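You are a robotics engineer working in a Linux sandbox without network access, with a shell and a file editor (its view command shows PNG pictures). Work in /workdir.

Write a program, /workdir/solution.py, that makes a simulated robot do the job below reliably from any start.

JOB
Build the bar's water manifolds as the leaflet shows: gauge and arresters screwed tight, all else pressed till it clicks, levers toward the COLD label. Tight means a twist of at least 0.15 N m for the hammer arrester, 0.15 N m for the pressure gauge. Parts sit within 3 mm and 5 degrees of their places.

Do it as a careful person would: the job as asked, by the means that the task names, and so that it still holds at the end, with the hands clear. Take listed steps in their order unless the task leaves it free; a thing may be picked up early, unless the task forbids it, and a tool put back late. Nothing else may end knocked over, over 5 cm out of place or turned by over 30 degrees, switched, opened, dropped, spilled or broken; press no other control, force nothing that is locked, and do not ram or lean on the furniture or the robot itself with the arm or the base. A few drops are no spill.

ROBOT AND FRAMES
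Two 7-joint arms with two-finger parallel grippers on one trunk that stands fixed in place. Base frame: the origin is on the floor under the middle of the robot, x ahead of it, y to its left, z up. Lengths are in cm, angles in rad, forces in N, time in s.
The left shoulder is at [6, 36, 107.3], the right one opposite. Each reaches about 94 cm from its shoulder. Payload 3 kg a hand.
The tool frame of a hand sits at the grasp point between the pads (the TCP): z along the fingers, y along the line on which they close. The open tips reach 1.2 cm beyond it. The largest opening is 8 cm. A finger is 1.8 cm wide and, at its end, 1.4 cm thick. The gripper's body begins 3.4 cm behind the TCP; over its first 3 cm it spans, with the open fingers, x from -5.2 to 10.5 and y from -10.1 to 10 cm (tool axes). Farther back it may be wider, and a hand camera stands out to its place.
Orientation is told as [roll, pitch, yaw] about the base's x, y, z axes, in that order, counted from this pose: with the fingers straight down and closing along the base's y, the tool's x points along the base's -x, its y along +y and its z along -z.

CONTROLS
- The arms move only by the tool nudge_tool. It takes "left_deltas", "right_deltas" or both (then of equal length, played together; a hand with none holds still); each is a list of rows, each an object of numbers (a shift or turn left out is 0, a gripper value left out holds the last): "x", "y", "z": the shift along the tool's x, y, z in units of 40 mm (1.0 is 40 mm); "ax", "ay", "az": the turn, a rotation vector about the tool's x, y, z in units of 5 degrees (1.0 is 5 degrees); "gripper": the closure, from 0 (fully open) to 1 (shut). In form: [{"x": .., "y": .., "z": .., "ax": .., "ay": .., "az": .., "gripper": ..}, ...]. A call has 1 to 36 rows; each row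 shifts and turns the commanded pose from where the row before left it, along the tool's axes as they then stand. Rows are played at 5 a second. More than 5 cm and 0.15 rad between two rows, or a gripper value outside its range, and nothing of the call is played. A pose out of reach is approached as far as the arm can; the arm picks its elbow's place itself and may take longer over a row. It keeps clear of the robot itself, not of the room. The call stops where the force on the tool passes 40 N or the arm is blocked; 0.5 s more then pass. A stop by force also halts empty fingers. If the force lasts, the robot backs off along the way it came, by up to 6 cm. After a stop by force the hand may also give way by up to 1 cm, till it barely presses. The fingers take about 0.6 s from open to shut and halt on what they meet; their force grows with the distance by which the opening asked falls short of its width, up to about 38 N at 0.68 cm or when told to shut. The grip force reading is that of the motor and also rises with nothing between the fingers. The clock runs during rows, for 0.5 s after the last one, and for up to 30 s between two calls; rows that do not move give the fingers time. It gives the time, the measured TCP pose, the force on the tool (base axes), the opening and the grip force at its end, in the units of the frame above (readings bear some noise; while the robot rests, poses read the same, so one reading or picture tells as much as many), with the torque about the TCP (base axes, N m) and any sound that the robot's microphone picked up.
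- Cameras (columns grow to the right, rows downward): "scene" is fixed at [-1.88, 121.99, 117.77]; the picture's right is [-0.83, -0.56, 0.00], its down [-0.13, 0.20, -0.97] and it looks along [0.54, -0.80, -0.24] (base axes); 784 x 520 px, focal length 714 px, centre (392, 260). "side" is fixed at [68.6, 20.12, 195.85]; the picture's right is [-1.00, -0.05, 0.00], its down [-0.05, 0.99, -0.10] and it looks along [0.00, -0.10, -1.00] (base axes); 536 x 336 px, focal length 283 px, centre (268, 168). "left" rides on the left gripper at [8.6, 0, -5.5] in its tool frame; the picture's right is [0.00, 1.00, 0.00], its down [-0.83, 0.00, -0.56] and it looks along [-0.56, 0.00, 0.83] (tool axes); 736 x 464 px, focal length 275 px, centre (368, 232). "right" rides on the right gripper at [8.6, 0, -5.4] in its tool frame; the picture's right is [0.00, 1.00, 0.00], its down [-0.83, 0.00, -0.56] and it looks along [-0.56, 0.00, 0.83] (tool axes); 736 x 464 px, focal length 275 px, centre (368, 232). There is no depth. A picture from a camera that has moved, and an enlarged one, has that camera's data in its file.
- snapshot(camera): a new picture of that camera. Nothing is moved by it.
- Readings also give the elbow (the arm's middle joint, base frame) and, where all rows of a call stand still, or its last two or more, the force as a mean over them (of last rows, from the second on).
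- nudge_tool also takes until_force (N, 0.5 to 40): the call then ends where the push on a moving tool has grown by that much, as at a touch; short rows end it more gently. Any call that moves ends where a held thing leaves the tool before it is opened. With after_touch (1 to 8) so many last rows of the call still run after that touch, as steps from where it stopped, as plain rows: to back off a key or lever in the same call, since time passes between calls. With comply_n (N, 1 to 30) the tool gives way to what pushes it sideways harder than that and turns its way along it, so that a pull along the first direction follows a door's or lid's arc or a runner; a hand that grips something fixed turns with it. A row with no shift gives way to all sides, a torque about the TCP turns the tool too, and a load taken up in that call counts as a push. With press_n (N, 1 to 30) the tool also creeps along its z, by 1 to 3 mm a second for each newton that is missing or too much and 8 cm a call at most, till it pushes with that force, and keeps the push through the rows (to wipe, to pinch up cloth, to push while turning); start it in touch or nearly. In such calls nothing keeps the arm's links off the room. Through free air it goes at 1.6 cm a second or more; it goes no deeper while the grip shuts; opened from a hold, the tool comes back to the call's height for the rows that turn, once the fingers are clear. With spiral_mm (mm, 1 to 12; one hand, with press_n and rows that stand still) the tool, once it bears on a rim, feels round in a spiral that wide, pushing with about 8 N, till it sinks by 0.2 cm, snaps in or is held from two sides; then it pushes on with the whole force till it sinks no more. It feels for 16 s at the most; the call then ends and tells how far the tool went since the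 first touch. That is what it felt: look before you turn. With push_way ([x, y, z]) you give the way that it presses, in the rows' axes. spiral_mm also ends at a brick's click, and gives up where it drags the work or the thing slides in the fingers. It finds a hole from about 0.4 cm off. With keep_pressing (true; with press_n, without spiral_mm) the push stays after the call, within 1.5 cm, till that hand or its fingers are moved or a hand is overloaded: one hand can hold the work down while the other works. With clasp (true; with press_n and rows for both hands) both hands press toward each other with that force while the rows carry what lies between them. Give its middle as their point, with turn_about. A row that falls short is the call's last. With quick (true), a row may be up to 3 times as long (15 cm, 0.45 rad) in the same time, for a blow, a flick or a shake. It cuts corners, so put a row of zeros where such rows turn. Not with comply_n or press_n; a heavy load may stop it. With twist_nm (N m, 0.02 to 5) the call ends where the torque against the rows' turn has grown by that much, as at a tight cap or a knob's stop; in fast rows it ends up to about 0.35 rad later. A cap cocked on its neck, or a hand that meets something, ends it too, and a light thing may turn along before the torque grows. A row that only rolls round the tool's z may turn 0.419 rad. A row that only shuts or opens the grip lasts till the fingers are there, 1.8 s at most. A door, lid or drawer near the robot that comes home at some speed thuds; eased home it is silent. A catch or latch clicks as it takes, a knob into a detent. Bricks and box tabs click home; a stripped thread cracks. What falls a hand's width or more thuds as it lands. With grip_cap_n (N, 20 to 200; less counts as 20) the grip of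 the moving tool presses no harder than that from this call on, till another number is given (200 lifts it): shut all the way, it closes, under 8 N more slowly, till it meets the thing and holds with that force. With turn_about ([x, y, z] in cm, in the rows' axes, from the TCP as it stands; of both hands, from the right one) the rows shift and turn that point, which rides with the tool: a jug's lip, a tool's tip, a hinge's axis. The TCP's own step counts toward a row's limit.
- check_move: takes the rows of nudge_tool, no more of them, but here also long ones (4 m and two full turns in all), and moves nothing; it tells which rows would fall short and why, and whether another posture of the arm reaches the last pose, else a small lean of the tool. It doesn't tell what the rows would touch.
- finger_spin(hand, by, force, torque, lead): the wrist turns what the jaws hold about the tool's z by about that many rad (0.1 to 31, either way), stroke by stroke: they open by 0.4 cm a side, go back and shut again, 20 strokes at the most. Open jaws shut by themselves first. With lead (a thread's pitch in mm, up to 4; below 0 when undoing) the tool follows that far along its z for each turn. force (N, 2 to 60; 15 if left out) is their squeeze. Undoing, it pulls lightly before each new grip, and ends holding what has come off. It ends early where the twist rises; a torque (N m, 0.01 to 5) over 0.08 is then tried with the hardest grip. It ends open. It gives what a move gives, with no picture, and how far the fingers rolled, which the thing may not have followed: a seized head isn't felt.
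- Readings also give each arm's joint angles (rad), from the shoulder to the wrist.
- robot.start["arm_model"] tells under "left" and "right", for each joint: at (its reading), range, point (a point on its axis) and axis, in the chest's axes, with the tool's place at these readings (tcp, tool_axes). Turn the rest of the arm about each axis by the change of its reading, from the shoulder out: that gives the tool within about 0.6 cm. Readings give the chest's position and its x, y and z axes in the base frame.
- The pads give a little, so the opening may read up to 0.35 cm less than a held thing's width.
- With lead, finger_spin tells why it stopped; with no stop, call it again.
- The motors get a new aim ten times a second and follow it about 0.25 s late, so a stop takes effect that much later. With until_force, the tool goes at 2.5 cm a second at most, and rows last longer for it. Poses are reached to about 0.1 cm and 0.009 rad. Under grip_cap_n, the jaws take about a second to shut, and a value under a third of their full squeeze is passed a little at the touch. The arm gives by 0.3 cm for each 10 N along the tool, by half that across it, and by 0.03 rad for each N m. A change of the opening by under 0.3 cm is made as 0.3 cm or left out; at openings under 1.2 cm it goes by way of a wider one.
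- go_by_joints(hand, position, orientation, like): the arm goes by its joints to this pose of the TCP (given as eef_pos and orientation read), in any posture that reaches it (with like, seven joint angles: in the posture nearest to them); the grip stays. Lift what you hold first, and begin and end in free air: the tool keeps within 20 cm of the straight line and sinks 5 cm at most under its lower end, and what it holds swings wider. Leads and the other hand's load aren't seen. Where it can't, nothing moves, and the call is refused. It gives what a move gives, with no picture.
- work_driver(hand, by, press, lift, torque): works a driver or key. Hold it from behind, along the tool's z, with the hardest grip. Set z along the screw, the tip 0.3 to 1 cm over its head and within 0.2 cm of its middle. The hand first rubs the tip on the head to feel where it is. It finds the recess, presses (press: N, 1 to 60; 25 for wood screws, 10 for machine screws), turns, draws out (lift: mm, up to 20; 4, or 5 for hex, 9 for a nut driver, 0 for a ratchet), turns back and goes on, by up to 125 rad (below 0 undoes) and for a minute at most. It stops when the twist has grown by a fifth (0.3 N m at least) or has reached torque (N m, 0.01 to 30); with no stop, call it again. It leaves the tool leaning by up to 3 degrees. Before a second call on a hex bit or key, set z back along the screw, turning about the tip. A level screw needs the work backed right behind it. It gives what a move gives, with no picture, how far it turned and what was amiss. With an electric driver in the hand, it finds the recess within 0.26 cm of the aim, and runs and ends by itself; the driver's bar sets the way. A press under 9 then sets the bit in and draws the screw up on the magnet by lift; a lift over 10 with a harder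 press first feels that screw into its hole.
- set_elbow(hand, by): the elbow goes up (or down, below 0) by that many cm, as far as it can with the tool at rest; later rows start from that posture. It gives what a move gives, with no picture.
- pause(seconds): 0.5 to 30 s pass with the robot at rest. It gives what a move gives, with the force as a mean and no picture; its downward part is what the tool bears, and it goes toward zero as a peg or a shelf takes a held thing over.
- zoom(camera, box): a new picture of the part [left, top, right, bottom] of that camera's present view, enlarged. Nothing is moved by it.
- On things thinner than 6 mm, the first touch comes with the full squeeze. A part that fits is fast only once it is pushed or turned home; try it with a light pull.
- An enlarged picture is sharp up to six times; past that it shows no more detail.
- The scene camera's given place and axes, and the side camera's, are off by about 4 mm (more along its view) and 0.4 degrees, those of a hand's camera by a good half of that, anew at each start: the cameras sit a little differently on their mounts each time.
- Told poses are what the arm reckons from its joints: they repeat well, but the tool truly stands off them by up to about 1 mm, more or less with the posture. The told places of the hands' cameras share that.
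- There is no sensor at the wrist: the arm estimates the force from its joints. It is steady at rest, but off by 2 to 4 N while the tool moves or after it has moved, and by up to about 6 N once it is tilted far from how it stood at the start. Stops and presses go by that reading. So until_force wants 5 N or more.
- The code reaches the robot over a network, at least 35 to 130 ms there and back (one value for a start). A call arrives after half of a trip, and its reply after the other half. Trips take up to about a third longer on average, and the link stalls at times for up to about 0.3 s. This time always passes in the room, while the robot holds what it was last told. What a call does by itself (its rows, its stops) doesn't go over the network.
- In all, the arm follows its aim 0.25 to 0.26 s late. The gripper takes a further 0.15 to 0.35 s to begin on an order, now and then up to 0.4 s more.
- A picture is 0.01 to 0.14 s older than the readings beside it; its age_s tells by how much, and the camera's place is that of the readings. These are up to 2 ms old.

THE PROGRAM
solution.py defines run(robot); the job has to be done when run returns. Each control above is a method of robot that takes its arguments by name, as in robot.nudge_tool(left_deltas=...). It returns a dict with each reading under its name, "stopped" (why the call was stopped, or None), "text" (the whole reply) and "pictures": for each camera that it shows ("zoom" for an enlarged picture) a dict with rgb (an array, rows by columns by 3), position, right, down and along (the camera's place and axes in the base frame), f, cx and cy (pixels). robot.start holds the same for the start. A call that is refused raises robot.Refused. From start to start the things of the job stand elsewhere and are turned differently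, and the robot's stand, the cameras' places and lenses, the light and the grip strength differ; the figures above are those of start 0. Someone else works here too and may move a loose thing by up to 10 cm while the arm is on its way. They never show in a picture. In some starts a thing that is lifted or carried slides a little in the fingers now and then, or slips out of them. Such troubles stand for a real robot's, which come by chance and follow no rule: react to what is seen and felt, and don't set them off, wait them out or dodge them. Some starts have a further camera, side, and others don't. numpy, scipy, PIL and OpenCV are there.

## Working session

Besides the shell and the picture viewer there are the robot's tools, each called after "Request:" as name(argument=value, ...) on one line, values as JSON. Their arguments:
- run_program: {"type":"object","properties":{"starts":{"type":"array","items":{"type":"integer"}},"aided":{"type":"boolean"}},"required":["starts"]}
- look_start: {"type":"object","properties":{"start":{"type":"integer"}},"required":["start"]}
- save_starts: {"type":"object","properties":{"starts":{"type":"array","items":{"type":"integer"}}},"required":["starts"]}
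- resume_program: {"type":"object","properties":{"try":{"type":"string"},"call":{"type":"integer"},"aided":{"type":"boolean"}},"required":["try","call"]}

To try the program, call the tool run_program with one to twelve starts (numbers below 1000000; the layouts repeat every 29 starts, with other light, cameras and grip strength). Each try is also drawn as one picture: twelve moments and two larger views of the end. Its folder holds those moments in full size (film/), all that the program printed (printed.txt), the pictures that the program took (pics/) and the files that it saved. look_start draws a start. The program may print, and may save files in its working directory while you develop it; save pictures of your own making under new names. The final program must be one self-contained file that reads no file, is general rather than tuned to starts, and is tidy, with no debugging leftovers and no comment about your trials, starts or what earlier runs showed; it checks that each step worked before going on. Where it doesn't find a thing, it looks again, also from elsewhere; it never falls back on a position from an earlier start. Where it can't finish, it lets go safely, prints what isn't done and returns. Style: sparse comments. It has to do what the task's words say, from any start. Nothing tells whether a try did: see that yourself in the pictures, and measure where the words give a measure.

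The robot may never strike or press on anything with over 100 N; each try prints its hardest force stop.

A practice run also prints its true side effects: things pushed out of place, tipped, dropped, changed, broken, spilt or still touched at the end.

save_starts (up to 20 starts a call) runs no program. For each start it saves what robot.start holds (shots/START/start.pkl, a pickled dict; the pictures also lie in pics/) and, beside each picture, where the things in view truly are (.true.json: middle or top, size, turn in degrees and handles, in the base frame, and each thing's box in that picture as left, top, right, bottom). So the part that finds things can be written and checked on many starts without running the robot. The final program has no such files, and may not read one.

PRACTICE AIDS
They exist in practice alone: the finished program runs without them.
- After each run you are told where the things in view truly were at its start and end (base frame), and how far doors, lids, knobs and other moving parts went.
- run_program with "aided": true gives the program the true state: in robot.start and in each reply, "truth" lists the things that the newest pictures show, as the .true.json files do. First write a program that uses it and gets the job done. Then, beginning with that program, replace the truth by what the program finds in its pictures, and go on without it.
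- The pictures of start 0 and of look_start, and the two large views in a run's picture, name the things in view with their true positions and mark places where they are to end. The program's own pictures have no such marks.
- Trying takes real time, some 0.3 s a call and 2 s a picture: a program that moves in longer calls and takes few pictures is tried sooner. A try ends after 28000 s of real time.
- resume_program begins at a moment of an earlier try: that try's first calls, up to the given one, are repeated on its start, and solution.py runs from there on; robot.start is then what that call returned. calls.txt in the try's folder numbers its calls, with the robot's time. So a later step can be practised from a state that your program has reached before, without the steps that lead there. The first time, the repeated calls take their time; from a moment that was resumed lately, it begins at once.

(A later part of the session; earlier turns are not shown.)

```bash
cd /workdir && cut -c1-230 runs/021_start2/log.txt | sed -n 1,175p
```

```text
   1    3.1       nudge_ r 12  [35.93, -66.04, 108.01] F [-0.7, -1.1, -1.6] w 8.02 q [-0.25 -0.43 -0.49  2.44 -0.22  1.1  -0.6 ]   
   2    5.7       nudge_ l 9  [61.99, 40.06, 104.03] F [0.9, -1.0, -0.6] w 8.02 q [ 0.08  0.23 -0.16  1.82  0.01  1.37 -0.08]   
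   3    5.7     pic 1 left
   4    8.1       nudge_ l 8  [54.97, 13.92, 104.04] F [1.4, -1.9, 3.0] w 8.02 q    
   5    8.1     pic 2 left
   6   14.4       nudge_ l 28  [80.05, 15.92, 103.89] F [2.3, 1.5, 0.1] w 8.02 q [ 0.08  0.5   0.23  1.62 -0.45  0.55 -2.57]   
   7   14.4     pic 3 left
   8   17.2       nudge_ l 9  [81.92, 46.14, 104.16] F [2.5, -0.2, -0.1] w 8.02 q [-0.46  0.51  0.36  1.65 -0.19  0.5  -3.18]   
   9   17.2     pic 4 left
  10   23.4       nudge_ l 27  [35.97, 66.21, 107.94] F [0.6, -1.4, 1.9] w 8.02 q [-0.88 -0.38  0.09  2.44  0.04  1.07 -0.82]   
  11   27.0       nudge_ r 11  [61.96, -40.08, 103.96] F [0.2, -1.4, -1.6] w 8.02 q [ 0.05  0.22 -0.13  1.82  0.01  1.36 -0.08]   
  12   27.0     pic 5 right
  13   30.1       nudge_ r 8  [55.03, -13.95, 104.06] F [-0.6, -1.2, -0.2] w 8.02 q    
  14   30.1     pic 6 right
  15   36.5       nudge_ r 28  [79.98, -15.96, 103.94] F [0.7, -1.9, -0.2] w 8.02 q [ 0.05  0.51  0.26  1.62 -0.47  0.56 -2.55]   
  16   36.5     pic 7 right
  17   39.2       nudge_ r 9  [82.03, -46.07, 104.04] F [0.4, -1.7, 0.5] w 8.02 q [-0.48  0.52  0.39  1.65 -0.22  0.5  -3.16]   
  18   39.2     pic 8 right
  18   39.2    find leaflet [0.96, 0.63, 0.54, 0.65] [[99.9, -8.3, 86.9]]
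  18   39.2    find board [0.69] [[67.7, -5.7, 74.9]]
  18   39.2    find cold manifold [0.84, 0.85, 0.42, 0.32] [[49.4, -5.5, 76.5]]
  18   39.2    find hot manifold [0.91, 0.56, 0.65, 0.35] [[79.1, 34.5, 75.8]]
  18   39.2    find full rack [0.74, 0.5, 0.43, 0.48] [[69.4, -40.7, 76.3]]
  19   50.5       nudge_ r 13  [72.08, -3.15, 89.39] F [0.6, -1.4, -1.6] w 8.02 q [ 0.13  0.84  0.46  1.34 -0.4   1.04 -3.01]   
  20   50.5     pic 9 right
  21   54.1       nudge_ r 14  [70.37, -9.9, 89.23] F [0.4, -1.2, -0.5] w 8.02 q [ 0.23  0.65  0.18  1.6  -0.14  0.9  -1.63]   
  22   54.1     pic 10 right
  23   59.3       nudge_ r 22  [63.69, -3.33, 89.25] F [-0.2, -0.7, -1.4] w 8.02 q [ 0.75  0.57 -0.26  1.76  0.19  0.84  0.92]   
  24   59.3     pic 11 right
  25   64.1       nudge_ r 19  [35.84, -65.92, 107.99] F [-0.5, -2.0, -1.3] w 8.02 q [ 0.18 -0.61 -0.86  2.42 -0.48  1.19 -0.38]   
  26   70.9       nudge_ l 31  [68.62, -6.26, 90.22] F [1.9, -1.0, 1.3] w 8.02 q [ 0.19  0.78  0.5   1.53 -0.55  0.69 -2.76]   
  27   70.9     pic 12 left
  28   76.3       nudge_ l 23  [65.45, -1.26, 89.38] F [2.1, -0.9, 1.8] w 8.02 q [ 0.48  0.67  0.09  1.57 -0.07  0.91 -0.45]   
  29   76.3     pic 13 left
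  30   79.9       nudge_ l 14  [63.38, -8.08, 89.35] F [0.9, 0.2, 1.8] w 8.02 q [ 0.81  0.75 -0.2   1.44  0.15  0.98  1.1 ]   
  31   79.9     pic 14 left
  31   79.9    find gauge [0.96, 0.39, 0.59] [[55.0, -33.0, 76.2]]
  31   79.9    find arrester [1.0, 0.89, 0.48, 0.5] [[50.0, -25.7, 75.3], [85.0, -28.0, 75.3]]
  31   79.9    find cold valve [1.02, 1.05, 1.03, 0.54, 0.67, 0.4] [[52.7, 29.7, 75.2], [72.7, 20.1, 75.2], [56.6, 38.0, 75.2]]
  31   79.9    find hot valve [1.11, 1.05, 1.05, 0.65, 0.46, 0.53] [[48.3, 19.7, 75.2], [84.5, 1.5, 75.2], [61.8, 18.8, 75.2]]
  31   79.9 mounts [(array([-0.03, -0.01, -0.53]), array([-0.25,  0.27,  0.26])), (array([0.18, 0.15, 0.24]), array([-0.05,  0.19, -0.07]))]
  31   79.9 ADVANCE cold manifold cpu 14
  31   79.9 MOVE left hot valve [84.51  1.5  75.18] -> [63.86 28.24 77.05] lean 24>66 skew 0 cost 5.6
  32   89.0       nudge_ l 15  [82.27, 3.71, 80.62] F [1.7, 0.6, 1.2] w 8.02 q [ 0.29  1.1   0.15  1.17  0.04  0.49 -0.4 ]   
  33   89.0     pic 15 left
  33   89.0    locate hot valve [1.0]  [84.56  1.63 75.18] moved [0.05 0.13 0.  ] 0.6
  34   90.6       nudge_ l 4  [82.28, 3.85, 79.71] F [2.9, -0.7, 2.6] w 3.99 q    
  35   93.0       nudge_ l 9 {'until_force': 9} [82.3, 3.87, 75.65] F [1.9, 0.5, 2.5] w 3.99 q [ 0.3   1.22  0.14  1.08  0.04  0.45 -0.39]   
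  36   94.2       nudge_ l 1  [82.28, 3.87, 75.64] F [1.7, 0.4, 2.5] w 2.39 q    
  37   95.7       nudge_ l 4  [82.26, 3.86, 79.11] F [1.0, -0.2, -1.8] w 2.39 q    
  38  101.1       nudge_ l 24  [64.11, 28.52, 83.11] F [1.4, -0.7, 2.5] w 2.39 q [-0.18  1.05  0.12  1.2   0.56  1.85  0.57]   
  39  101.1     pic 16 left
  39  101.1    in hand [1.19] [ 0.06 -0.1  -0.18] [ 1.31  3.4  -0.12]
  40  102.3       nudge_ l 2  [64.1, 28.52, 83.13] F [-0.2, -0.6, 0.8] w 2.39 q    
  41  102.3     pic 17 left
  41  102.3    in hand [1.23] [-0.   -0.01  0.  ] [ 0.35  0.09 -0.82]
  42  103.9       nudge_ l 4  [64.08, 28.48, 80.74] F [1.4, -1.6, 0.7] w 2.39 q    
  43  105.6       nudge_ l 7 {'until_force': 5} [64.08, 28.5, 80.4] F [-0.4, -1.0, 0.7] w 2.39 q    STOP stopped in row 5 (left hand): the force on the tool changed by as much as was asked; the commanded pose now lies on the row's
  43  105.6    lower: height 0.32
  44  106.8       nudge_ l 1  [64.08, 28.5, 80.4] F [-0.4, -1.1, 0.6] w 3.88 q    
  45  108.0       nudge_ l 3  [64.07, 28.48, 84.35] F [1.1, -0.1, 1.4] w 3.88 q    
  45  108.0 ADVANCE cold manifold cpu 15
  45  108.0 MOVE right cold manifold [49.38 -5.4  76.47] -> [63.73 -6.34 75.8 ] lean 0>0 skew 0 cost 0.0
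  46  112.7       nudge_ l 17  [36.11, 66.13, 108.04] F [1.3, -0.1, 2.1] w 7.94 q [-0.48 -0.39 -0.28  2.44 -0.12  1.08 -0.69]   
  47  119.0       nudge_ r 28  [49.46, -5.32, 84.27] F [-0.7, -1.1, -0.2] w 8.02 q [ 1.34  0.45 -0.69  2.26  0.53  0.6  -2.86]   
  48  119.0     pic 18 right
  48  119.0    locate cold manifold [1.05]  [49.27 -5.48 76.47] moved [-0.11 -0.08  0.  ] 0.1
  49  120.6       nudge_ r 4  [49.39, -5.49, 83.42] F [0.4, -0.8, -0.7] w 3.04 q    
  50  123.0       nudge_ r 9 {'until_force': 9} [49.38, -5.49, 79.32] F [0.0, -2.0, -0.8] w 3.04 q [ 1.26  0.56 -0.59  2.24  0.65  0.51 -2.94]   
  51  124.0       nudge_ r 1  [49.38, -5.5, 79.44] F [0.4, -1.8, -0.7] w 1.6 q    
  52  125.4       nudge_ r 4  [49.33, -5.45, 82.86] F [0.7, -1.9, -4.7] w 1.6 q    
  53  128.2       nudge_ r 11  [63.81, -6.34, 83.22] F [0.9, -1.5, -3.9] w 1.6 q [ 1.03  0.75 -0.62  1.79  0.59  0.8  -3.11]   
  54  128.2     pic 19 right
  54  128.2    in hand [1.09] [0.04 0.03 0.09] [-0.05 -0.49 -0.18]
  54  128.2    locate board [1.26]  [67.6  -6.01 74.93] moved [-0.11 -0.03  0.  ] 0.0
  55  129.8       nudge_ r 3  [63.79, -6.35, 82.53] F [0.7, -1.3, -4.4] w 1.6 q    
  56  132.2       nudge_ r 10 {'until_force': 6} [63.76, -6.37, 81.36] F [-0.1, -1.2, -3.4] w 1.6 q [ 1.02  0.78 -0.59  1.79  0.6   0.76 -3.11]   STOP stopped in row 9 (right hand): the force on the tool changed by as much as was 
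  56  132.2    lower: height 0.12
  56  132.2    entered: height 0.12 off [ 0.17 -0.02]
  57  133.7       nudge_ r 4 {'press_n': 28, 'push_way': [-0.01, 0.0, 1.0]} [63.76, -6.36, 81.25] F [-10.5, -7.9, 23.9] w 1.6 q  HEARD snap  
  57  133.7    pressed True height 0.01
  58  135.7       nudge_ r 1  [63.77, -6.36, 81.27] F [-0.2, -1.2, -0.6] w 3.08 q    
  59  136.9       nudge_ r 3  [63.67, -6.31, 83.96] F [0.5, -2.4, -1.2] w 3.08 q    
  59  136.9 ADVANCE cold manifold cpu 16
  59  136.9 MOVE left hot manifold [79.02 34.49 75.8 ] -> [52.  -1.2 74. ] lean 42>48 skew 0 cost 6.3
  60  144.2       nudge_ r 29  [36.11, -66.1, 107.99] F [-0.4, -1.2, -0.9] w 8.02 q [ 1.41  0.58 -2.3   2.42  0.47  1.18 -1.17]   
  61  149.9       nudge_ l 25  [78.62, 38.93, 80.69] F [0.8, 0.8, -0.2] w 7.94 q [-0.18  0.81  0.15  1.67  1.29  0.4   1.2 ]   
  62  149.9     pic 20 left
  62  149.9    locate hot manifold [1.08]  [78.97 34.69 75.8 ] moved [-0.06  0.22  0.  ] 0.3
  63  151.9       nudge_ l 4  [78.56, 39.29, 79.84] F [2.0, 0.2, 0.3] w 3.08 q    
  64  154.4       nudge_ l 9 {'until_force': 9} [78.57, 39.21, 75.82] F [2.8, 0.4, 0.9] w 3.08 q [-0.2   0.92  0.17  1.6   1.34  0.38  1.11]   
  65  155.6       nudge_ l 1  [78.56, 39.17, 75.82] F [3.0, -3.0, 2.1] w 1.56 q    
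  66  157.0       nudge_ l 4  [78.55, 39.14, 79.33] F [2.8, 1.4, -2.3] w 1.56 q    
  67  164.0       nudge_ l 32  [52.24, -1.23, 82.51] F [1.9, 0.0, -2.5] w 1.56 q [ 1.72  1.03 -0.79  1.92  2.18 -0.19 -0.87]   
  68  164.0     pic 21 left
  68  164.0    in hand [1.11] [ 0.01 -0.1  -0.09] [0.38 0.07 0.38]
  69  165.7       nudge_ l 4  [52.07, -1.16, 80.11] F [2.1, 1.1, -2.8] w 1.56 q    
  70  167.4       nudge_ l 6 {'until_force': 5} [52.09, -1.18, 79.62] F [2.8, 1.4, -2.8] w 1.56 q    STOP stopped in row 5 (left hand): the force on the tool changed by as much as was asked; the commanded pose now lies on the row'
  70  167.4    lower: height 0.05
  71  168.6       nudge_ l 1  [52.1, -1.19, 79.64] F [2.9, 0.9, 0.7] w 3.04 q    
  72  169.8       nudge_ l 3  [52.07, -1.17, 83.55] F [1.4, -0.5, 0.5] w 3.04 q    
  72  169.8 ADVANCE cold manifold cpu 17
  72  169.8 MOVE right hot manifold [52.03  1.93 76.49] -> [71.6  -5.69 75.8 ] lean 0>0 skew 0 cost 0.8
  73  176.0       nudge_ l 22  [36.05, 66.09, 107.85] F [0.4, 0.3, 2.6] w 7.98 q [ 1.64  0.48 -2.48  2.44  0.32  1.12 -1.05]   
  74  181.1       nudge_ r 22  [52.0, 4.26, 84.41] F [0.6, -1.9, -1.0] w 8.02 q [ 1.78  1.13 -1.24  1.9   1.22  1.14  0.04]   
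  75  181.1     pic 22 right
  75  181.1    locate hot manifold [0.96]  [52.09  1.83 76.49] moved [ 0.06 -0.1   0.  ] 0.0
  76  182.7       nudge_ r 4  [52.1, 4.14, 83.38] F [0.4, -1.9, 0.4] w 3.04 q    
  77  185.1       nudge_ r 9 {'until_force': 9} [52.08, 4.08, 79.38] F [0.8, -0.9, -0.3] w 3.04 q [ 1.74  1.19 -1.16  1.87  1.29  1.08  0.02]   
  78  186.3       nudge_ r 1  [52.09, 4.1, 79.41] F [1.3, -1.5, -1.2] w 1.6 q    
  79  187.7       nudge_ r 4  [52.08, 4.14, 82.88] F [-0.9, -1.2, -4.1] w 1.6 q    
  80  194.9       nudge_ r 33  [72.02, -11.19, 83.36] F [0.7, -0.8, -4.0] w 1.6 q [ 0.99  1.   -0.82  1.5   0.81  1.   -3.28]   
  81  194.9     pic 23 right
  81  194.9    in hand [1.11] [-0.01  0.04  0.06] [-0.12 -0.34  0.17]
  81  194.9    locate board [1.08]  [66.69 -6.14 75.72] moved [ 0.03 -0.04  0.  ] 0.1
  82  196.4       nudge_ r 3  [72.32, -11.17, 82.47] F [0.1, -1.5, -2.9] w 1.6 q    
  83  199.0       nudge_ r 10 {'until_force': 6} [72.27, -11.13, 81.33] F [0.6, -1.7, -2.5] w 1.6 q [ 0.97  1.04 -0.81  1.48  0.84  0.99 -3.3 ]   STOP stopped in row 10 (right hand): the force on the tool changed by as much as was
  83  199.0    lower: height 0.13
  83  199.0    entered: height 0.13 off [0.14 0.05]
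  84  200.4       nudge_ r 4 {'press_n': 28, 'push_way': [-0.0, 0.0, 1.0]} [72.27, -11.17, 81.21] F [-10.4, -4.6, 24.5] w 1.6 q  HEARD snap  
  84  200.4    pressed True height 0.02
  85  202.3       nudge_ r 1  [72.28, -11.16, 81.22] F [0.8, -1.4, 0.0] w 3.08 q    
  86  203.5       nudge_ r 3  [72.25, -11.18, 83.77] F [1.3, -1.7, -1.4] w 3.08 q    
  86  203.5 ADVANCE arrester cpu 18
  86  203.5 MOVE right gauge [ 54.97 -33.    76.25] -> [62.64  5.75 80.4 ] lean 0>0 skew 0 cost 0.0
  87  211.8       nudge_ r 36  [54.89, -32.88, 81.92] F [1.3, -2.2, -0.9] w 8.02 q [ 1.41  1.08 -1.29  2.31  1.35  1.04 -0.18]   
  88  211.8     pic 24 right
  88  211.8    locate gauge [0.79]  [ 54.87 -33.07  76.25] moved [-0.1  -0.07  0.  ] 0.3
  89  213.4       nudge_ r 4  [54.9, -33.02, 80.95] F [0.9, -1.6, -0.8] w 6.0 q    
  90  215.8       nudge_ r 9 {'until_force': 9} [54.94, -33.01, 76.91] F [-0.3, -1.3, -1.0] w 6.0 q [ 1.33  1.13 -1.17  2.27  1.45  1.   -0.21]   
  91  217.6       nudge_ r 1  [54.93, -33.02, 76.92] F [0.0, -1.4, -0.9] w 4.48 q    
  92  219.0       nudge_ r 4  [54.88, -33.02, 80.44] F [-0.2, -1.9, -2.6] w 4.48 q    
  93  222.4       nudge_ r 14  [62.52, 5.75, 86.13] F [-0.5, -2.1, -2.1] w 4.48 q [ 1.47  1.24 -1.23  1.49  1.2   1.28  0.79]   
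  94  222.4     pic 25 right
  94  222.4    in hand [0.21, 0.75, 0.76, 0.42, 1.01] [ 1.3   0.32 -0.18] [  5.56  57.79 -10.86]
  94  222.4    locate board [1.14]  [67.57 -6.58 76.13] moved [0.05 0.   0.  ] 0.0
  95  225.6       nudge_ r 10  [62.99, 4.87, 87.07] F [-0.9, -1.8, 1.3] w 4.48 q [ 1.77  1.58 -1.35  1.61  0.56  0.85  1.58]   
  96  225.6     pic 26 right
  96  225.6    in hand [0.52, 1.1] [-0.5  -0.26 -1.06] [-14.26 -56.3   -5.82]
  96  225.6    locate board [0.98]  [67.65 -6.7  76.13] moved [ 0.08 -0.12  0.  ] 0.1
  97  228.6       nudge_ r 10  [62.96, 5.3, 85.87] F [0.2, -1.6, -2.1] w 4.48 q [ 1.32  1.01 -0.93  1.51  0.88  1.08  1.21]   
  98  228.6     pic 27 right
  98  228.6    in hand [0.84, 0.85, 0.84, 0.85, 0.93] [0.44 0.04 0.54] [ 1.21 57.74  0.35]
  98  228.6    locate board [1.15]  [67.56 -6.59 76.13] moved [-0.08  0.11  0.  ] 0.1
  99  231.7       nudge_ r 10  [62.73, 5.64, 86.62] F [-0.5, -1.7, 1.2] w 4.48 q [ 1.6   1.49 -1.27  1.33  0.35  1.2   1.69]   
 100  231.7     pic 28 right
 100  231.7    in hand [0.89, 0.33, 0.7, 1.07] [ 0.25 -0.08 -0.69] [  0.3  -56.89   3.41]
 100  231.7    locate board [1.01]  [67.61 -6.65 76.13] moved [ 0.04 -0.07  0.  ] 0.0
 100  231.7 !! the gauge does not come to rest above its place
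 101  236.0       nudge_ r 16  [52.36, -16.28, 79.69] F [0.1, -1.6, -0.8] w 4.48 q [ 1.41  0.7  -0.92  2.29  0.99  0.64  0.52]   
 102  236.0     pic 29 right
 102  236.0    in hand [0.8, 0.82, 0.69, 0.85, 0.92] [ 0.31 -0.02  0.64] [-0.94 56.84  2.11]
 102  236.0 !! the gauge can't go there as things now stand
 102  236.0 ADVANCE arrester cpu 21
 102  236.0 MOVE right arrester [ 50.   -25.72  75.28] -> [ 54. -22.  74.] lean 36>54 skew 0 cost 4.3
 103  240.7       nudge_ r 13  [52.23, -26.84, 80.76] F [0.2, -3.2, -3.1] w 4.48 q [ 0.87  0.74 -0.84  2.03  0.84  1.38  0.01]   
 104  240.7     pic 30 right
 104  240.7    in hand [0.69, 0.41, 0.33, 0.96, 0.38] [-0.03  0.03 -0.38] [ -0.9  -57.85  -6.26]
 104  240.7    locate arrester [1.01]  [ 49.91 -25.69  75.28] moved [-0.04  0.11  0.  ] 1.2
 105  242.5       nudge_ r 4  [52.2, -27.01, 79.82] F [0.2, -3.0, -2.4] w 4.48 q    
 106  243.6       nudge_ r 9 {'until_force': 9} [52.22, -26.91, 79.7] F [0.1, -2.9, -2.5] w 4.48 q [ 0.86  0.76 -0.83  2.03  0.86  1.37  0.01]   STOP stopped in row 2 (right hand): the force on the tool changed by as much as was a
 106  243.6 !! the fingers met something beside the arrester
 107  246.9       nudge_ r 13  [52.01, -16.05, 79.89] F [-1.0, -1.9, -0.3] w 4.48 q [ 1.38  0.65 -0.88  2.3   0.95  0.61  0.35]   
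 108  246.9     pic 31 right
 108  246.9    in hand [0.76, 0.78, 0.13, 0.62, 0.75] [-0.    0.01 -0.  ] [-0.26  0.25 -7.58]
 109  248.3       nudge_ r 2  [52.08, -15.96, 80.04] F [-0.3, -0.4, -1.0] w 4.48 q    
 110  248.3     pic 32 right
 110  248.3    in hand [0.8, 0.81, 0.9, 0.83, 0.71] [-0.93 -0.03  1.29] [ 0.5  13.45  2.66]
 111  249.8       nudge_ r 3  [51.08, -15.27, 81.02] F [0.1, -2.0, -0.5] w 4.48 q    
 112  249.8     pic 33 right
 112  249.8    in hand [0.87, 0.83, 0.9, 0.83, 0.87] [-0.25  0.01  0.22] [-0.32  2.73  0.21]
 113  251.2       nudge_ r 2  [50.89, -15.01, 81.16] F [0.1, -2.2, -1.7] w 4.48 q    
 114  251.2     pic 34 right
 114  251.2    in hand [0.86, 0.83, 0.88, 0.81, 0.89] [ 0.03  0.01 -0.03] [ 0.05 -0.19  0.64]
 115  253.0       nudge_ r 4  [50.87, -14.99, 78.69] F [-0.7, -0.9, -1.7] w 4.48 q    
```

```bash
cd /workdir; ls; wc -l src/*.py dev/*.py; cat dev/build.sh; cat src/a_geo.py src/b_arm.py
```

```text
dev
pics
runs
shots
solution.py
src
start0
   130 src/a_geo.py
    46 src/b_arm.py
   156 src/c_fit.py
    90 src/d_parts.py
   181 src/e_find.py
    78 src/f_robot.py
   357 src/g_plan.py
   181 src/h_rig.py
   266 src/i_job.py
    58 dev/base0.py
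    24 dev/data.py
    51 dev/ex.py
    52 dev/exp12.py
    14 dev/lib.py
    12 dev/mont.py
    16 dev/pic.py
   100 dev/shape.py
    85 dev/suffix.py
    23 dev/t_find.py
    28 dev/t_plan.py
    20 dev/t_sim.py
    15 dev/top.py
  1983 total
#!/bin/bash
cd /workdir
python - "$1" <<'PY'
import glob,sys
s='\n\n'.join(open(f).read() for f in sorted(glob.glob('src/*.py')))
if sys.argv[1]!='final': s+=open('dev/suffix.py').read()
open('solution.py','w').write(s); compile(s,'solution.py','exec')
print(len(s.split('\n')),'lines')
PY
from collections import namedtuple
from copy import copy
from functools import lru_cache
from itertools import islice, product

import cv2
import numpy as np
from scipy import ndimage
from scipy.spatial.transform import Rotation

X, Y, Z = np.eye(3)
DOWN = np.diag([-1.0, 1.0, -1.0])
DEG = np.pi / 180


def unit(v):
    return v / np.linalg.norm(v, axis=-1, keepdims=True)


def rot(v):
    return cv2.Rodrigues(np.asarray(v, float))[0]


def rotvec(R):
    return Rotation.from_matrix(R).as_rotvec()


def pose(p=(0, 0, 0), R=None):
    T = np.eye(4)
    T[:3, 3] = p
    if R is not None:
        T[:3, :3] = R
    return T


def turn(v):
    return pose(R=rot(v))


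def flat(x, y, z, yaw):
    return pose((x, y, z), rot(Z * yaw))


def inv(T):
    return pose(-T[:3, :3].T @ T[:3, 3], T[:3, :3].T)


def apply(T, P):
    return np.asarray(P, float) @ T[:3, :3].T + T[:3, 3]


def apply_each(poses, P):
    return P @ poses[:, :3, :3].transpose(0, 2, 1) + poses[:, None, :3, 3]


def shifted(T, v):
    return pose(T[:3, 3] + v, T[:3, :3])


def nudged(T, x):
    """T shifted by x[:3] and turned about its own origin by x[3:], both in the parent's axes."""
    return pose(T[:3, 3] + x[:3], rot(x[3:6]) @ T[:3, :3])


def gap(A, B):
    return np.linalg.norm(A[:3, 3] - B[:3, 3]), np.linalg.norm(rotvec(A[:3, :3].T @ B[:3, :3]))


def between(A, B, s):
    return nudged(A, s * np.r_[B[:3, 3] - A[:3, 3], rotvec(B[:3, :3] @ A[:3, :3].T)])


def wrap(a):
    return (a + np.pi) % (2 * np.pi) - np.pi


def heading(v):
    return np.arctan2(v[1], v[0])


class Solid:
    """A convex solid lofted through rings of points."""

    def __init__(self, rings, paint, at=np.eye(4)):
        self.rings = rings = apply(at, np.array(rings, float))
        m, k = rings.shape[:2]
        self.paint, self.v = paint, rings.reshape(-1, 3)
        self.centre = self.v.mean(0)
        self.radius = np.linalg.norm(self.v - self.centre, axis=1).max()
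        i, j = np.divmod(np.arange((m - 1) * k), k)
        nxt = i * k + (j + 1) % k
        corners = np.vstack([np.c_[i * k + j, nxt, nxt + k], [0, k // 3, 2 * k // 3],
                             np.array([0, k // 3, 2 * k // 3]) + (m - 1) * k])
        a, b, c = self.v[corners.T]
        n = unit(np.cross(b - a, c - a))
        self.n = n * np.sign(((a - self.centre) * n).sum(1))[:, None]
        self.d = (self.n * a).sum(1)
        along = np.c_[i * k + j, i * k + j + k, i * k + j, i * k + (j - 1) % k]
        i, j = np.divmod(np.arange(m * k), k)
        sides = (m - 1) * k
        around = np.c_[i * k + j, i * k + (j + 1) % k, np.where(i == 0, sides, (i - 1) * k + j),
                       np.where(i == m - 1, sides + 1, i * k + j)]
        self.edges = np.vstack([along, around])
        self.sharp = np.r_[np.full(len(along), k <= 8), np.ones(len(around), bool)]

    def hit(self, origin, rays):
        out = np.full(len(rays), np.inf)
        to = self.centre - origin
        near = np.flatnonzero(to @ to - (rays @ to) ** 2 < self.radius ** 2)
        if len(near):
            slope = rays[near] @ self.n.T
            t = (self.d - self.n @ origin) / np.where(slope == 0, 1e-12, slope)
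            enter = np.where(slope < 0, t, -np.inf).max(1)
            leave = np.where(slope >= 0, t, np.inf).min(1)
            out[near] = np.where((enter < leave) & (enter > 0), enter, np.inf)
        return out


def lathe(profile, paint, at=np.eye(4), sides=32):
    a = np.arange(sides) * 2 * np.pi / sides
    return Solid([np.c_[r * np.cos(a), r * np.sin(a), np.full(sides, z)] for r, z in profile], paint, at)


def block(profile, paint, at=np.eye(4)):
    return Solid([[(x, y, z), (-x, y, z), (-x, -y, z), (x, -y, z)] for x, y, z in profile], paint, at)


def box(lo, hi, paint):
    (x, y, z), mid = (np.array(hi) - lo) / 2, (np.array(hi) + lo) / 2
    return block([(x, y, -z), (x, y, z)], paint, pose(mid))
LIMITS = np.array([[-2.862, 2.862], [-1.728, 1.728], [-2.862, 2.862], [0.105, 3.037], [-2.862, 2.862],
                   [-0.576, 3.124], [-3.648, 2.077]])
UPPER, FORE, HAND = np.array([8.25, 0, 31.6]), np.array([-8.25, 0, 38.4]), np.array([-8.8, 0, 20.7])
ROLLS = np.arange(LIMITS[6, 0] + 0.15, LIMITS[6, 1] - 0.15, 0.05)


def dot(a, b):
    return (a * b).sum(-1)


def postures(tools, shoulder, side):
    """The best posture for each tool pose: its cost (inf if out of reach), joints, and ball centres along the arm."""
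    mirror = np.array([1, -side, 1.0])
    R = tools[:, :3, :3] * mirror * mirror[:, None]
    c, s = np.cos(ROLLS)[:, None], np.sin(ROLLS)[:, None]
    x, y, z3 = R[:, None, :, 0], R[:, None, :, 1], R[:, None, :, 2]
    x3, y3 = c * x - s * y, s * x + c * y
    wrist = ((tools[:, :3, 3] - shoulder) * mirror)[:, None] - HAND[0] * x3 - HAND[2] * z3
    d = np.linalg.norm(wrist, axis=-1)
    a, b = np.linalg.norm(UPPER), np.linalg.norm(FORE)
    bend = np.arccos(np.clip((d * d - a * a - b * b) / (2 * a * b), -1, 1))
    q4 = bend + np.arctan2(UPPER[0], UPPER[2]) - np.arctan2(FORE[0], FORE[2])
    along = (FORE[2] + UPPER[0] * np.sin(q4) + UPPER[2] * np.cos(q4)) / d
    u = wrist / d[..., None]
    ux, uz = dot(u, x3), dot(u, z3)
    ratio = along / np.hypot(ux, uz)
    q6 = wrap(np.arctan2(-ux, uz) - np.arccos(np.clip(ratio, -1, 1)))
    z2 = np.cos(q6)[..., None] * z3 - np.sin(q6)[..., None] * x3
    y2 = unit(np.cross(u, z2) + 1e-9)
    x2 = np.cross(y2, z2)
    q5 = np.arctan2(-dot(y3, x2), dot(y3, y2))
    c, s = np.cos(q4)[..., None], np.sin(q4)[..., None]
    x1, z1 = c * x2 + s * z2, c * z2 - s * x2
    flip = np.where(z1[..., 0] - x1[..., 2] < 0, -1, 1)
    q1, q2 = np.arctan2(flip * z1[..., 1], flip * z1[..., 0]), flip * np.arccos(np.clip(z1[..., 2], -1, 1))
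    q3 = np.arctan2(flip * y2[..., 2], -flip * x1[..., 2])
    q = np.stack([q1, q2, q3, q4, q5, q6, ROLLS + 0 * q1], -1)
    room = np.minimum(q - LIMITS[:, 0], LIMITS[:, 1] - q)
    cost = (np.maximum(0, 0.45 - room) ** 2).sum(-1) * 12 + 2.5 * y2[..., 2] ** 2 + 0.3 * q5 ** 2
    cost = cost + 0.25 * np.maximum(0, d - 67.5) ** 2
    cost[(room.min(-1) < 0.08) | (d > 71.3) | (np.abs(ratio) > 1) | (x2[..., 2] > 0.3)] = np.inf
    i = np.arange(len(tools)), cost.argmin(1)
    wrist, z2, y3, x3, z3 = wrist[i], z2[i], y3[i], x3[i], z3[:, 0]
    balls = [wrist + k * y3 for k in (-7, 0, 7)] + [wrist - 12 * z2 + k * y3 for k in (-5, 5)]
    balls += [wrist - k * z2 for k in (22, 30, 38)] + [wrist + HAND[0] * x3 + k * z3 for k in (-3, 3)]
    return cost[i], q[i], np.stack(balls, 1) * mirror + shoulder
```

```bash
cd /workdir; cat src/c_fit.py src/d_parts.py
```

```text
WOOD, COPPER, BRASS, RED, BLUE, BLACK, WHITE, HIDDEN = range(8)
# log(R/G), log(G/B) and log brightness of each paint
TINT = np.array([[0.22, 0.32, 0], [0.7, 0.7, 0], [0.27, 1.05, 0], [1.35, 0.15, 0], [-0.55, -0.8, 0],
                 [0.1, 0.1, -1.5], [0.04, 0.08, 0.7], [0, 0, 0]])


def likeness(tint):
    """How much each pixel looks like each paint, judged against the bench's wood."""
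    some = tint[::6, ::6].reshape(-1, 3)
    wood = some[(np.abs(some - (0.2, 0.33, 5.2)) < (0.15, 0.18, 0.7)).all(1)]
    a, b, light = np.moveaxis(tint - np.median(np.vstack([wood, [(0.2, 0.33, 5.2)] * 50]), 0).astype(np.float32), 2, 0)
    rules = ([a + 0.3 * light - 0.22, b - 0.3 * a, 0.3 + a - b], [b - a - 0.27],
             [a + 0.3 * light - 0.38, 0.3 * a - b], [-0.48 - b], [-0.12 - 0.3 * light, -0.06 - b, b + 0.48, 0.25 - a],
             [0.05 + 0.4 * light, -0.15 - b, b + 0.48, 0.03 - a])
    like = [np.clip(128 + 1500 * np.min(rule, 0), 0, 255).astype(np.uint8) for rule in rules]
    return np.array([255 - np.max(like, 0), *like])


class View:
    """A picture with its camera's pose (x right, y down, z along) and the solids that hide parts of it."""

    def __init__(self, picture, mount=np.eye(4), hiders=()):
        axes = Rotation.from_matrix(np.c_[picture["right"], picture["down"], picture["along"]])
        self.told = pose(picture["position"], axes.as_matrix())
        self.T, self.f, self.hiders = self.told @ mount, picture["f"], list(hiders)
        self.c = np.array([picture["cx"], picture["cy"]]) - 0.5
        self.rgb = cv2.GaussianBlur(np.asarray(picture["rgb"], np.float32), (0, 0), 0.7)
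        self.size = np.array(self.rgb.shape[1::-1])
        log = np.log(self.rgb + 10)
        self.tint = np.dstack([log[..., 0] - log[..., 1], log[..., 1] - log[..., 2], log.max(2)])
        self.like = likeness(self.tint)

    def project(self, P, T=None):
        T = self.T if T is None else T
        Q = (P - T[:3, 3]) @ T[:3, :3]
        depth = np.maximum(Q[..., 2], 1e-3)
        return self.c + self.f * Q[..., :2] / depth[..., None], depth

    def rays(self, uv):
        return unit(np.c_[(uv - self.c) / self.f, np.ones(len(uv))]) @ self.T[:3, :3].T

    def inside(self, uv, margin=0):
        return ((uv >= margin) & (uv < self.size - 1 - margin)).all(-1)


def sample(image, uv):
    uv = np.asarray(uv, np.float32)
    return cv2.remap(image, uv[..., 0], uv[..., 1], cv2.INTER_LINEAR, borderMode=cv2.BORDER_REPLICATE)


def cast(scene, origin, rays):
    """Distance and paint of the first solid on each ray; scene is a list of (solids, pose)."""
    depth, paint = np.full(len(rays), np.inf), np.full(len(rays), WOOD)
    for solids, T in scene:
        o, local = (origin - T[:3, 3]) @ T[:3, :3], rays @ T[:3, :3]
        for solid in solids:
            t = solid.hit(o, local)
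            closer = t < depth
            depth[closer], paint[closer] = t[closer], solid.paint
    return depth, paint


def outline(solids, T, view, others=(), spacing=5.0):
    """Points on the visible borders between paints: (point, normal in the picture, paint behind, paint ahead)."""
    eye, ends = apply(inv(T), view.T[:3, 3]), []
    for s in solids:
        if s.paint != HIDDEN:
            front = s.n @ eye > s.d
            a, b = front[s.edges[:, 2]], front[s.edges[:, 3]]
            ends.append(s.v[s.edges[(a != b) | (s.sharp & a & b), :2]])
    ends = np.vstack(ends)
    uv, depth = view.project(apply(T, ends))
    length = np.linalg.norm(uv[:, 1] - uv[:, 0], axis=1) * (depth.min(1) > 1)
    total = np.r_[0, np.cumsum(np.minimum(length, 2500))]
    at = np.arange(spacing / 2, total[-1], spacing)
    i = np.searchsorted(total, at, "right") - 1
    s = ((at - total[i]) / (total[i + 1] - total[i]))[:, None]
    P = ends[i, 0] * (1 - s) + ends[i, 1] * s
    normal = unit(uv[i, 1] - uv[i, 0])[:, ::-1] * [1, -1]
    px, depth = view.project(apply(T, P))
    keep = view.inside(px, 4)
    P, normal, px, depth = P[keep], normal[keep], px[keep], depth[keep]
    step = normal * np.maximum(0.6, 0.03 * view.f / depth)[:, None]
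    scene = [(solids, T), *others, *view.hiders]
    reach, paint = cast(scene, view.T[:3, 3], view.rays(np.vstack([px - step, px + step])))
    reach, paint = reach.reshape(2, -1), paint.reshape(2, -1)
    own = np.linalg.norm(apply(T, P) - view.T[:3, 3], axis=1)
    keep = (paint[0] != paint[1]) & (paint.max(0) != HIDDEN) & (np.abs(reach.min(0) - own) < 0.9)
    return P[keep], normal[keep], paint[0, keep], paint[1, keep]


def match(solids, T, view, reach, others=()):
    """Seeks each outline point's border in the picture, up to reach cm away."""
    P, normal, behind, ahead = outline(solids, T, view, others)
    if not len(P):
        return P, normal, np.zeros((0, 2)), np.zeros(0), np.zeros(0)
    px, depth = view.project(apply(T, P))
    span = int(np.clip(reach * view.f / np.median(depth), 2, 80))
    k = int(np.clip(0.06 * view.f / np.median(depth), 2, 4))
    t = np.arange(-span - k - 1, span + k + 2)
    line = px[:, None] + t[:, None] * normal[:, None]
    change = TINT[behind] - TINT[ahead]
    change[:, :2] *= np.where(change[:, 2:] == 0, 1, 1.5)
    profile = np.einsum("ntc,nc->nt", sample(view.tint, line), change) / (change ** 2).sum(1)[:, None]
    kernel = np.r_[np.ones(k), 0, -np.ones(k)] / k
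    drop = ndimage.correlate1d(profile, kernel, axis=1, mode="nearest")
    score = np.where(np.abs(t) <= span, np.minimum(drop, 0.6 + 0.2 * drop) * (1 - 0.35 * (t / span) ** 2), -9)
    best, n = score.argmax(1), np.arange(len(P))
    strength = np.clip((drop[n, best] - 0.1) / 0.3, 0, 1)
    strength *= drop[n, best] >= np.maximum(drop[n, best - 1], drop[n, best + 1]) - 0.02
    rgb = sample(view.rgb, line)
    contrast = unit(rgb[n, best - 2] - rgb[n, best + 2] + 1e-3)
    around = best[:, None] + np.arange(-2, 3)
    slope = np.einsum("ntc,nc->nt", rgb[n[:, None], around - 1] - rgb[n[:, None], around + 1], contrast)
    slope = np.maximum(slope - 0.4 * slope.max(1, keepdims=True), 0) + 1e-6
    offset = (slope * t[around]).sum(1) / slope.sum(1)
    return P, normal, px + offset[:, None] * normal, strength, 0.02 + 0.3 * depth / view.f


def misfit(found, T, view, camera=None):
    """How far (cm) each matched border lies off the model's."""
    P, normal, target = found[:3]
    px, depth = view.project(apply(T, P), camera)
    return ((px - target) * normal).sum(1) * depth / view.f


def solve(residual, weight, x, sigma, scale, rounds=4):
    """Robust least squares with a Gaussian prior (sigma) about zero."""
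    for _ in range(rounds):
        r = residual(x)
        J = np.array([(residual(x + d) - r) / 1e-4 for d in np.eye(len(x)) * 1e-4]).T
        w = weight / (1 + (r / scale) ** 2) ** 2
        x = x - np.linalg.solve(J.T @ (w[:, None] * J) + np.diag(sigma ** -2.0), J.T @ (w * r) + x / sigma ** 2)
    return x


def weights(found):
    return np.concatenate([f[3] * min(1, 60 / (len(f[3]) + 1)) / f[4] ** 2 for f in found])


def fit(solids, T0, views, sigma, reach=0.8, others=(), move=nudged):
    """Fits a pose to the pictures. Gives the pose, the share of the outline found there, and its point count."""
    x, sigma = np.zeros(len(sigma)), np.array(sigma, float)
    for r in [r for r in (2.0, 1.2, 0.8, 0.5) if r <= reach] + [0.3, 0.15, 0.15]:
        found = [match(solids, move(T0, x), v, r, others) for v in views]
        w = weights(found)
        if len(w) < 8:
            return T0, 0.0, 0

        def residual(x):
            T = move(T0, x)
            return np.concatenate([misfit(f, T, v) for f, v in zip(found, views)])

        x = solve(residual, w, x, sigma, r * 0.6)
    strength, error = (np.concatenate([f[i] for f in found]) for i in (3, 4))
    return move(T0, x), float(np.mean(np.minimum(1, 2 * strength) * (np.abs(residual(x)) < 3 * error))), len(w)
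BENCH = 74.0
ALONG_X, ALONG_Y = turn(Y * np.pi / 2), turn(-X * np.pi / 2)


def valve_solids(paint):
    return [lathe([(1.24, -1), (1.24, 1)], BRASS), lathe([(1.2, -2.25), (1.2, 2.25)], BRASS),
            lathe([(1.26, 2.25), (1.26, 3.05)], paint), lathe([(1.26, -3.05), (1.26, -2.25)], paint),
            lathe([(0.46, 1), (0.46, 1.8)], BRASS, ALONG_Y, 16),
            block([(0.4, 1.6, 1.8), (0.5, 1.7, 1.95), (0.5, 1.7, 2.35), (0.4, 1.6, 2.5)], paint, ALONG_Y),
            lathe([(0.85, -3.055), (0.85, 3.055)], HIDDEN, sides=16)]


def manifold_solids(paint, start, clamps, nipples):
    pipe, end = pose(Z * 2.15) @ ALONG_X, 15.13
    solids = [lathe([(1.42, start + 0.5), (1.42, end - 0.5)], COPPER, pipe),
              lathe([(1.27, start), (1.52, start + 0.25), (1.52, start + 1.2)], COPPER, pipe),
              lathe([(1.52, end - 1.2), (1.52, end - 0.25), (1.27, end)], COPPER, pipe)]
    solids += [block([(0.9, 1.8, 0), (0.9, 1.8, 3.65), (0.7, 1.6, 3.85)], paint, pose(X * x)) for x in clamps]
    solids += [lathe([(0.79, 2.15), (0.79, 6.45), (0.67, 6.6)], COPPER, pose(X * x)) for x in OUTLETS]
    for x in nipples:
        solids += [lathe([(1.1, 3.3), (1.1, 4.41), (0.95, 4.56)], BRASS, flat(x, 0, 0, np.pi / 2), 6),
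                   lathe([(0.6, 4.56), (0.6, 5.5), (0.48, 5.9)], BRASS, pose(X * x), 16)]
    return solids


def board_solids():
    solids = [box((-18, -8.5, 0), (18, 8.5, 1.8), WOOD), box((-2.5, -8.15, 1.8), (2.5, -6.35, 1.83), BLUE),
              box((-15.5, 2.9, 1.8), (-10.5, 5.1, 1.83), RED)]
    for paint, x, y in SOCKETS:
        for s in (-1, 1):
            for a, b, at in ((0.2, 2.26, (x + s * 1.16, y, 0)), (1.36, 0.2, (x, y + s * 2.06, 0))):
                solids.append(block([(a, b, 1.8), (a, b, 2.38), (a - 0.12, b - 0.12, 2.5)], paint, pose(at)))
    return solids


def stub_solids(paint, at=np.eye(4)):
    return [lathe([(0.78, 0), (0.78, 7.1)], paint, at), lathe([(0.9, 7.1), (0.9, 8.2), (0.7, 8.4)], BLACK, at)]


OUTLETS = (-5.5, 0, 5.5)
SOCKETS = (BLUE, -8.8, -4), (BLUE, 8.8, -4), (RED, -2.75, 4), (RED, 8.8, 4)
HOLES = [(BLUE if (i + j) % 2 else RED, pose((6 * i - 6, 6 * j - 3, 0.8))) for i in range(3) for j in range(2)]
RACK = box((-9, -5.5, 0), (9, 5.5, 3), WOOD)
SOLIDS = {
    "board": board_solids(),
    "leaflet": [box((0, -21, 0), (0.1, 21, 30), WHITE), box((0.05, -23, -2), (0.15, 23, 30), WOOD)],
    "rack": [RACK],
    "full rack": [RACK] + [s for paint, at in HOLES for s in stub_solids(paint, at)],
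    "cold manifold": manifold_solids(BLUE, -15.13, (-8.8, 8.8), (-12.2, 12.2)),
    "hot manifold": manifold_solids(RED, -8.57, (-2.75, 8.8), (12.2,)),
    "cold valve": valve_solids(BLUE),
    "hot valve": valve_solids(RED),
    "cold stub": stub_solids(BLUE),
    "hot stub": stub_solids(RED),
    "arrester": [lathe([(1.0, 1.5), (1.3, 2.3), (1.3, 7.6), (1.15, 8.0), (0.8, 8.2)], COPPER),
                 lathe([(1.3, 0), (1.3, 1.5)], BRASS), lathe([(0.7, -0.005), (0.7, 1)], HIDDEN, sides=16)],
    "gauge": [lathe([(1.3, 0), (1.3, 1.5)], HIDDEN, sides=16),
              lathe([(2.1, 1.5), (2.3, 1.7), (2.3, 3.52), (2.15, 3.72)], BLACK), lathe([(2.05, 3.6), (2.05, 3.74)], WHITE)],
}
# The ways in which each can rest on a level surface; for parts, upright comes first.
RESTS = {
    "leaflet": [pose(Z * 0.8) @ turn(Y * 30 * DEG)],
    "board": [np.eye(4)],
    "rack": [np.eye(4)],
    "manifold": [np.eye(4)] + [pose(Z * 1.8) @ turn(X * s * np.pi / 2) for s in (1, -1)],
    "valve": [pose(Z * 3.05)] + [pose(Z * 1.25) @ turn(-X * 14 * DEG) @ turn(Y * s * np.pi / 2) for s in (1, -1)],
    "stub": [np.eye(4), pose(Z * 0.82) @ ALONG_X],
    "arrester": [np.eye(4), pose(Z * 1.28) @ ALONG_X],
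    "gauge": [np.eye(4), pose(Z * 2.3) @ ALONG_X, pose(Z * 3.74) @ turn(X * np.pi)],
}
ROUND = ("stub", "arrester", "gauge")
ROWS = {"cold": -4, "hot": 4}
SEATS = {"arrester": [pose((12.2, y, 6.4)) for y in ROWS.values()], "gauge": [pose((-12.2, -4, 6.4))]}
for row, y in ROWS.items():
    SEATS[row + " manifold"] = [pose((0, y, 1.8))]
    SEATS[row + " valve"] = [flat(x, y, 9.45, np.pi) for x in OUTLETS]
    SEATS[row + " stub"] = [pose((x, y, 10.4)) for x in OUTLETS]


def finger_solids(width):
    def ring(z, x, inner, outer):
        return [(x, inner, z), (-x, inner, z), (-x, outer, z), (x, outer, z)]

    rings = ((ring(1.35, 1.05, -0.2, 1.3), ring(-0.8, 1.05, -0.2, 1.7)),
             (ring(-0.8, 1.05, 0, 1.7), ring(-2.4, 1.2, 0.4, 2.9)),
             (ring(-2.4, 1.2, 0.1, 2.9), ring(-4.4, 1.2, -0.1, 2.9)))
    return [Solid(r, HIDDEN, turn(Z * a) @ pose(Y * width / 2)) for r in rings for a in (0, np.pi)] + [PALM]


PALM = box((-1.9, -10.2, -5), (1.9, 10.2, -3.4), HIDDEN)
```

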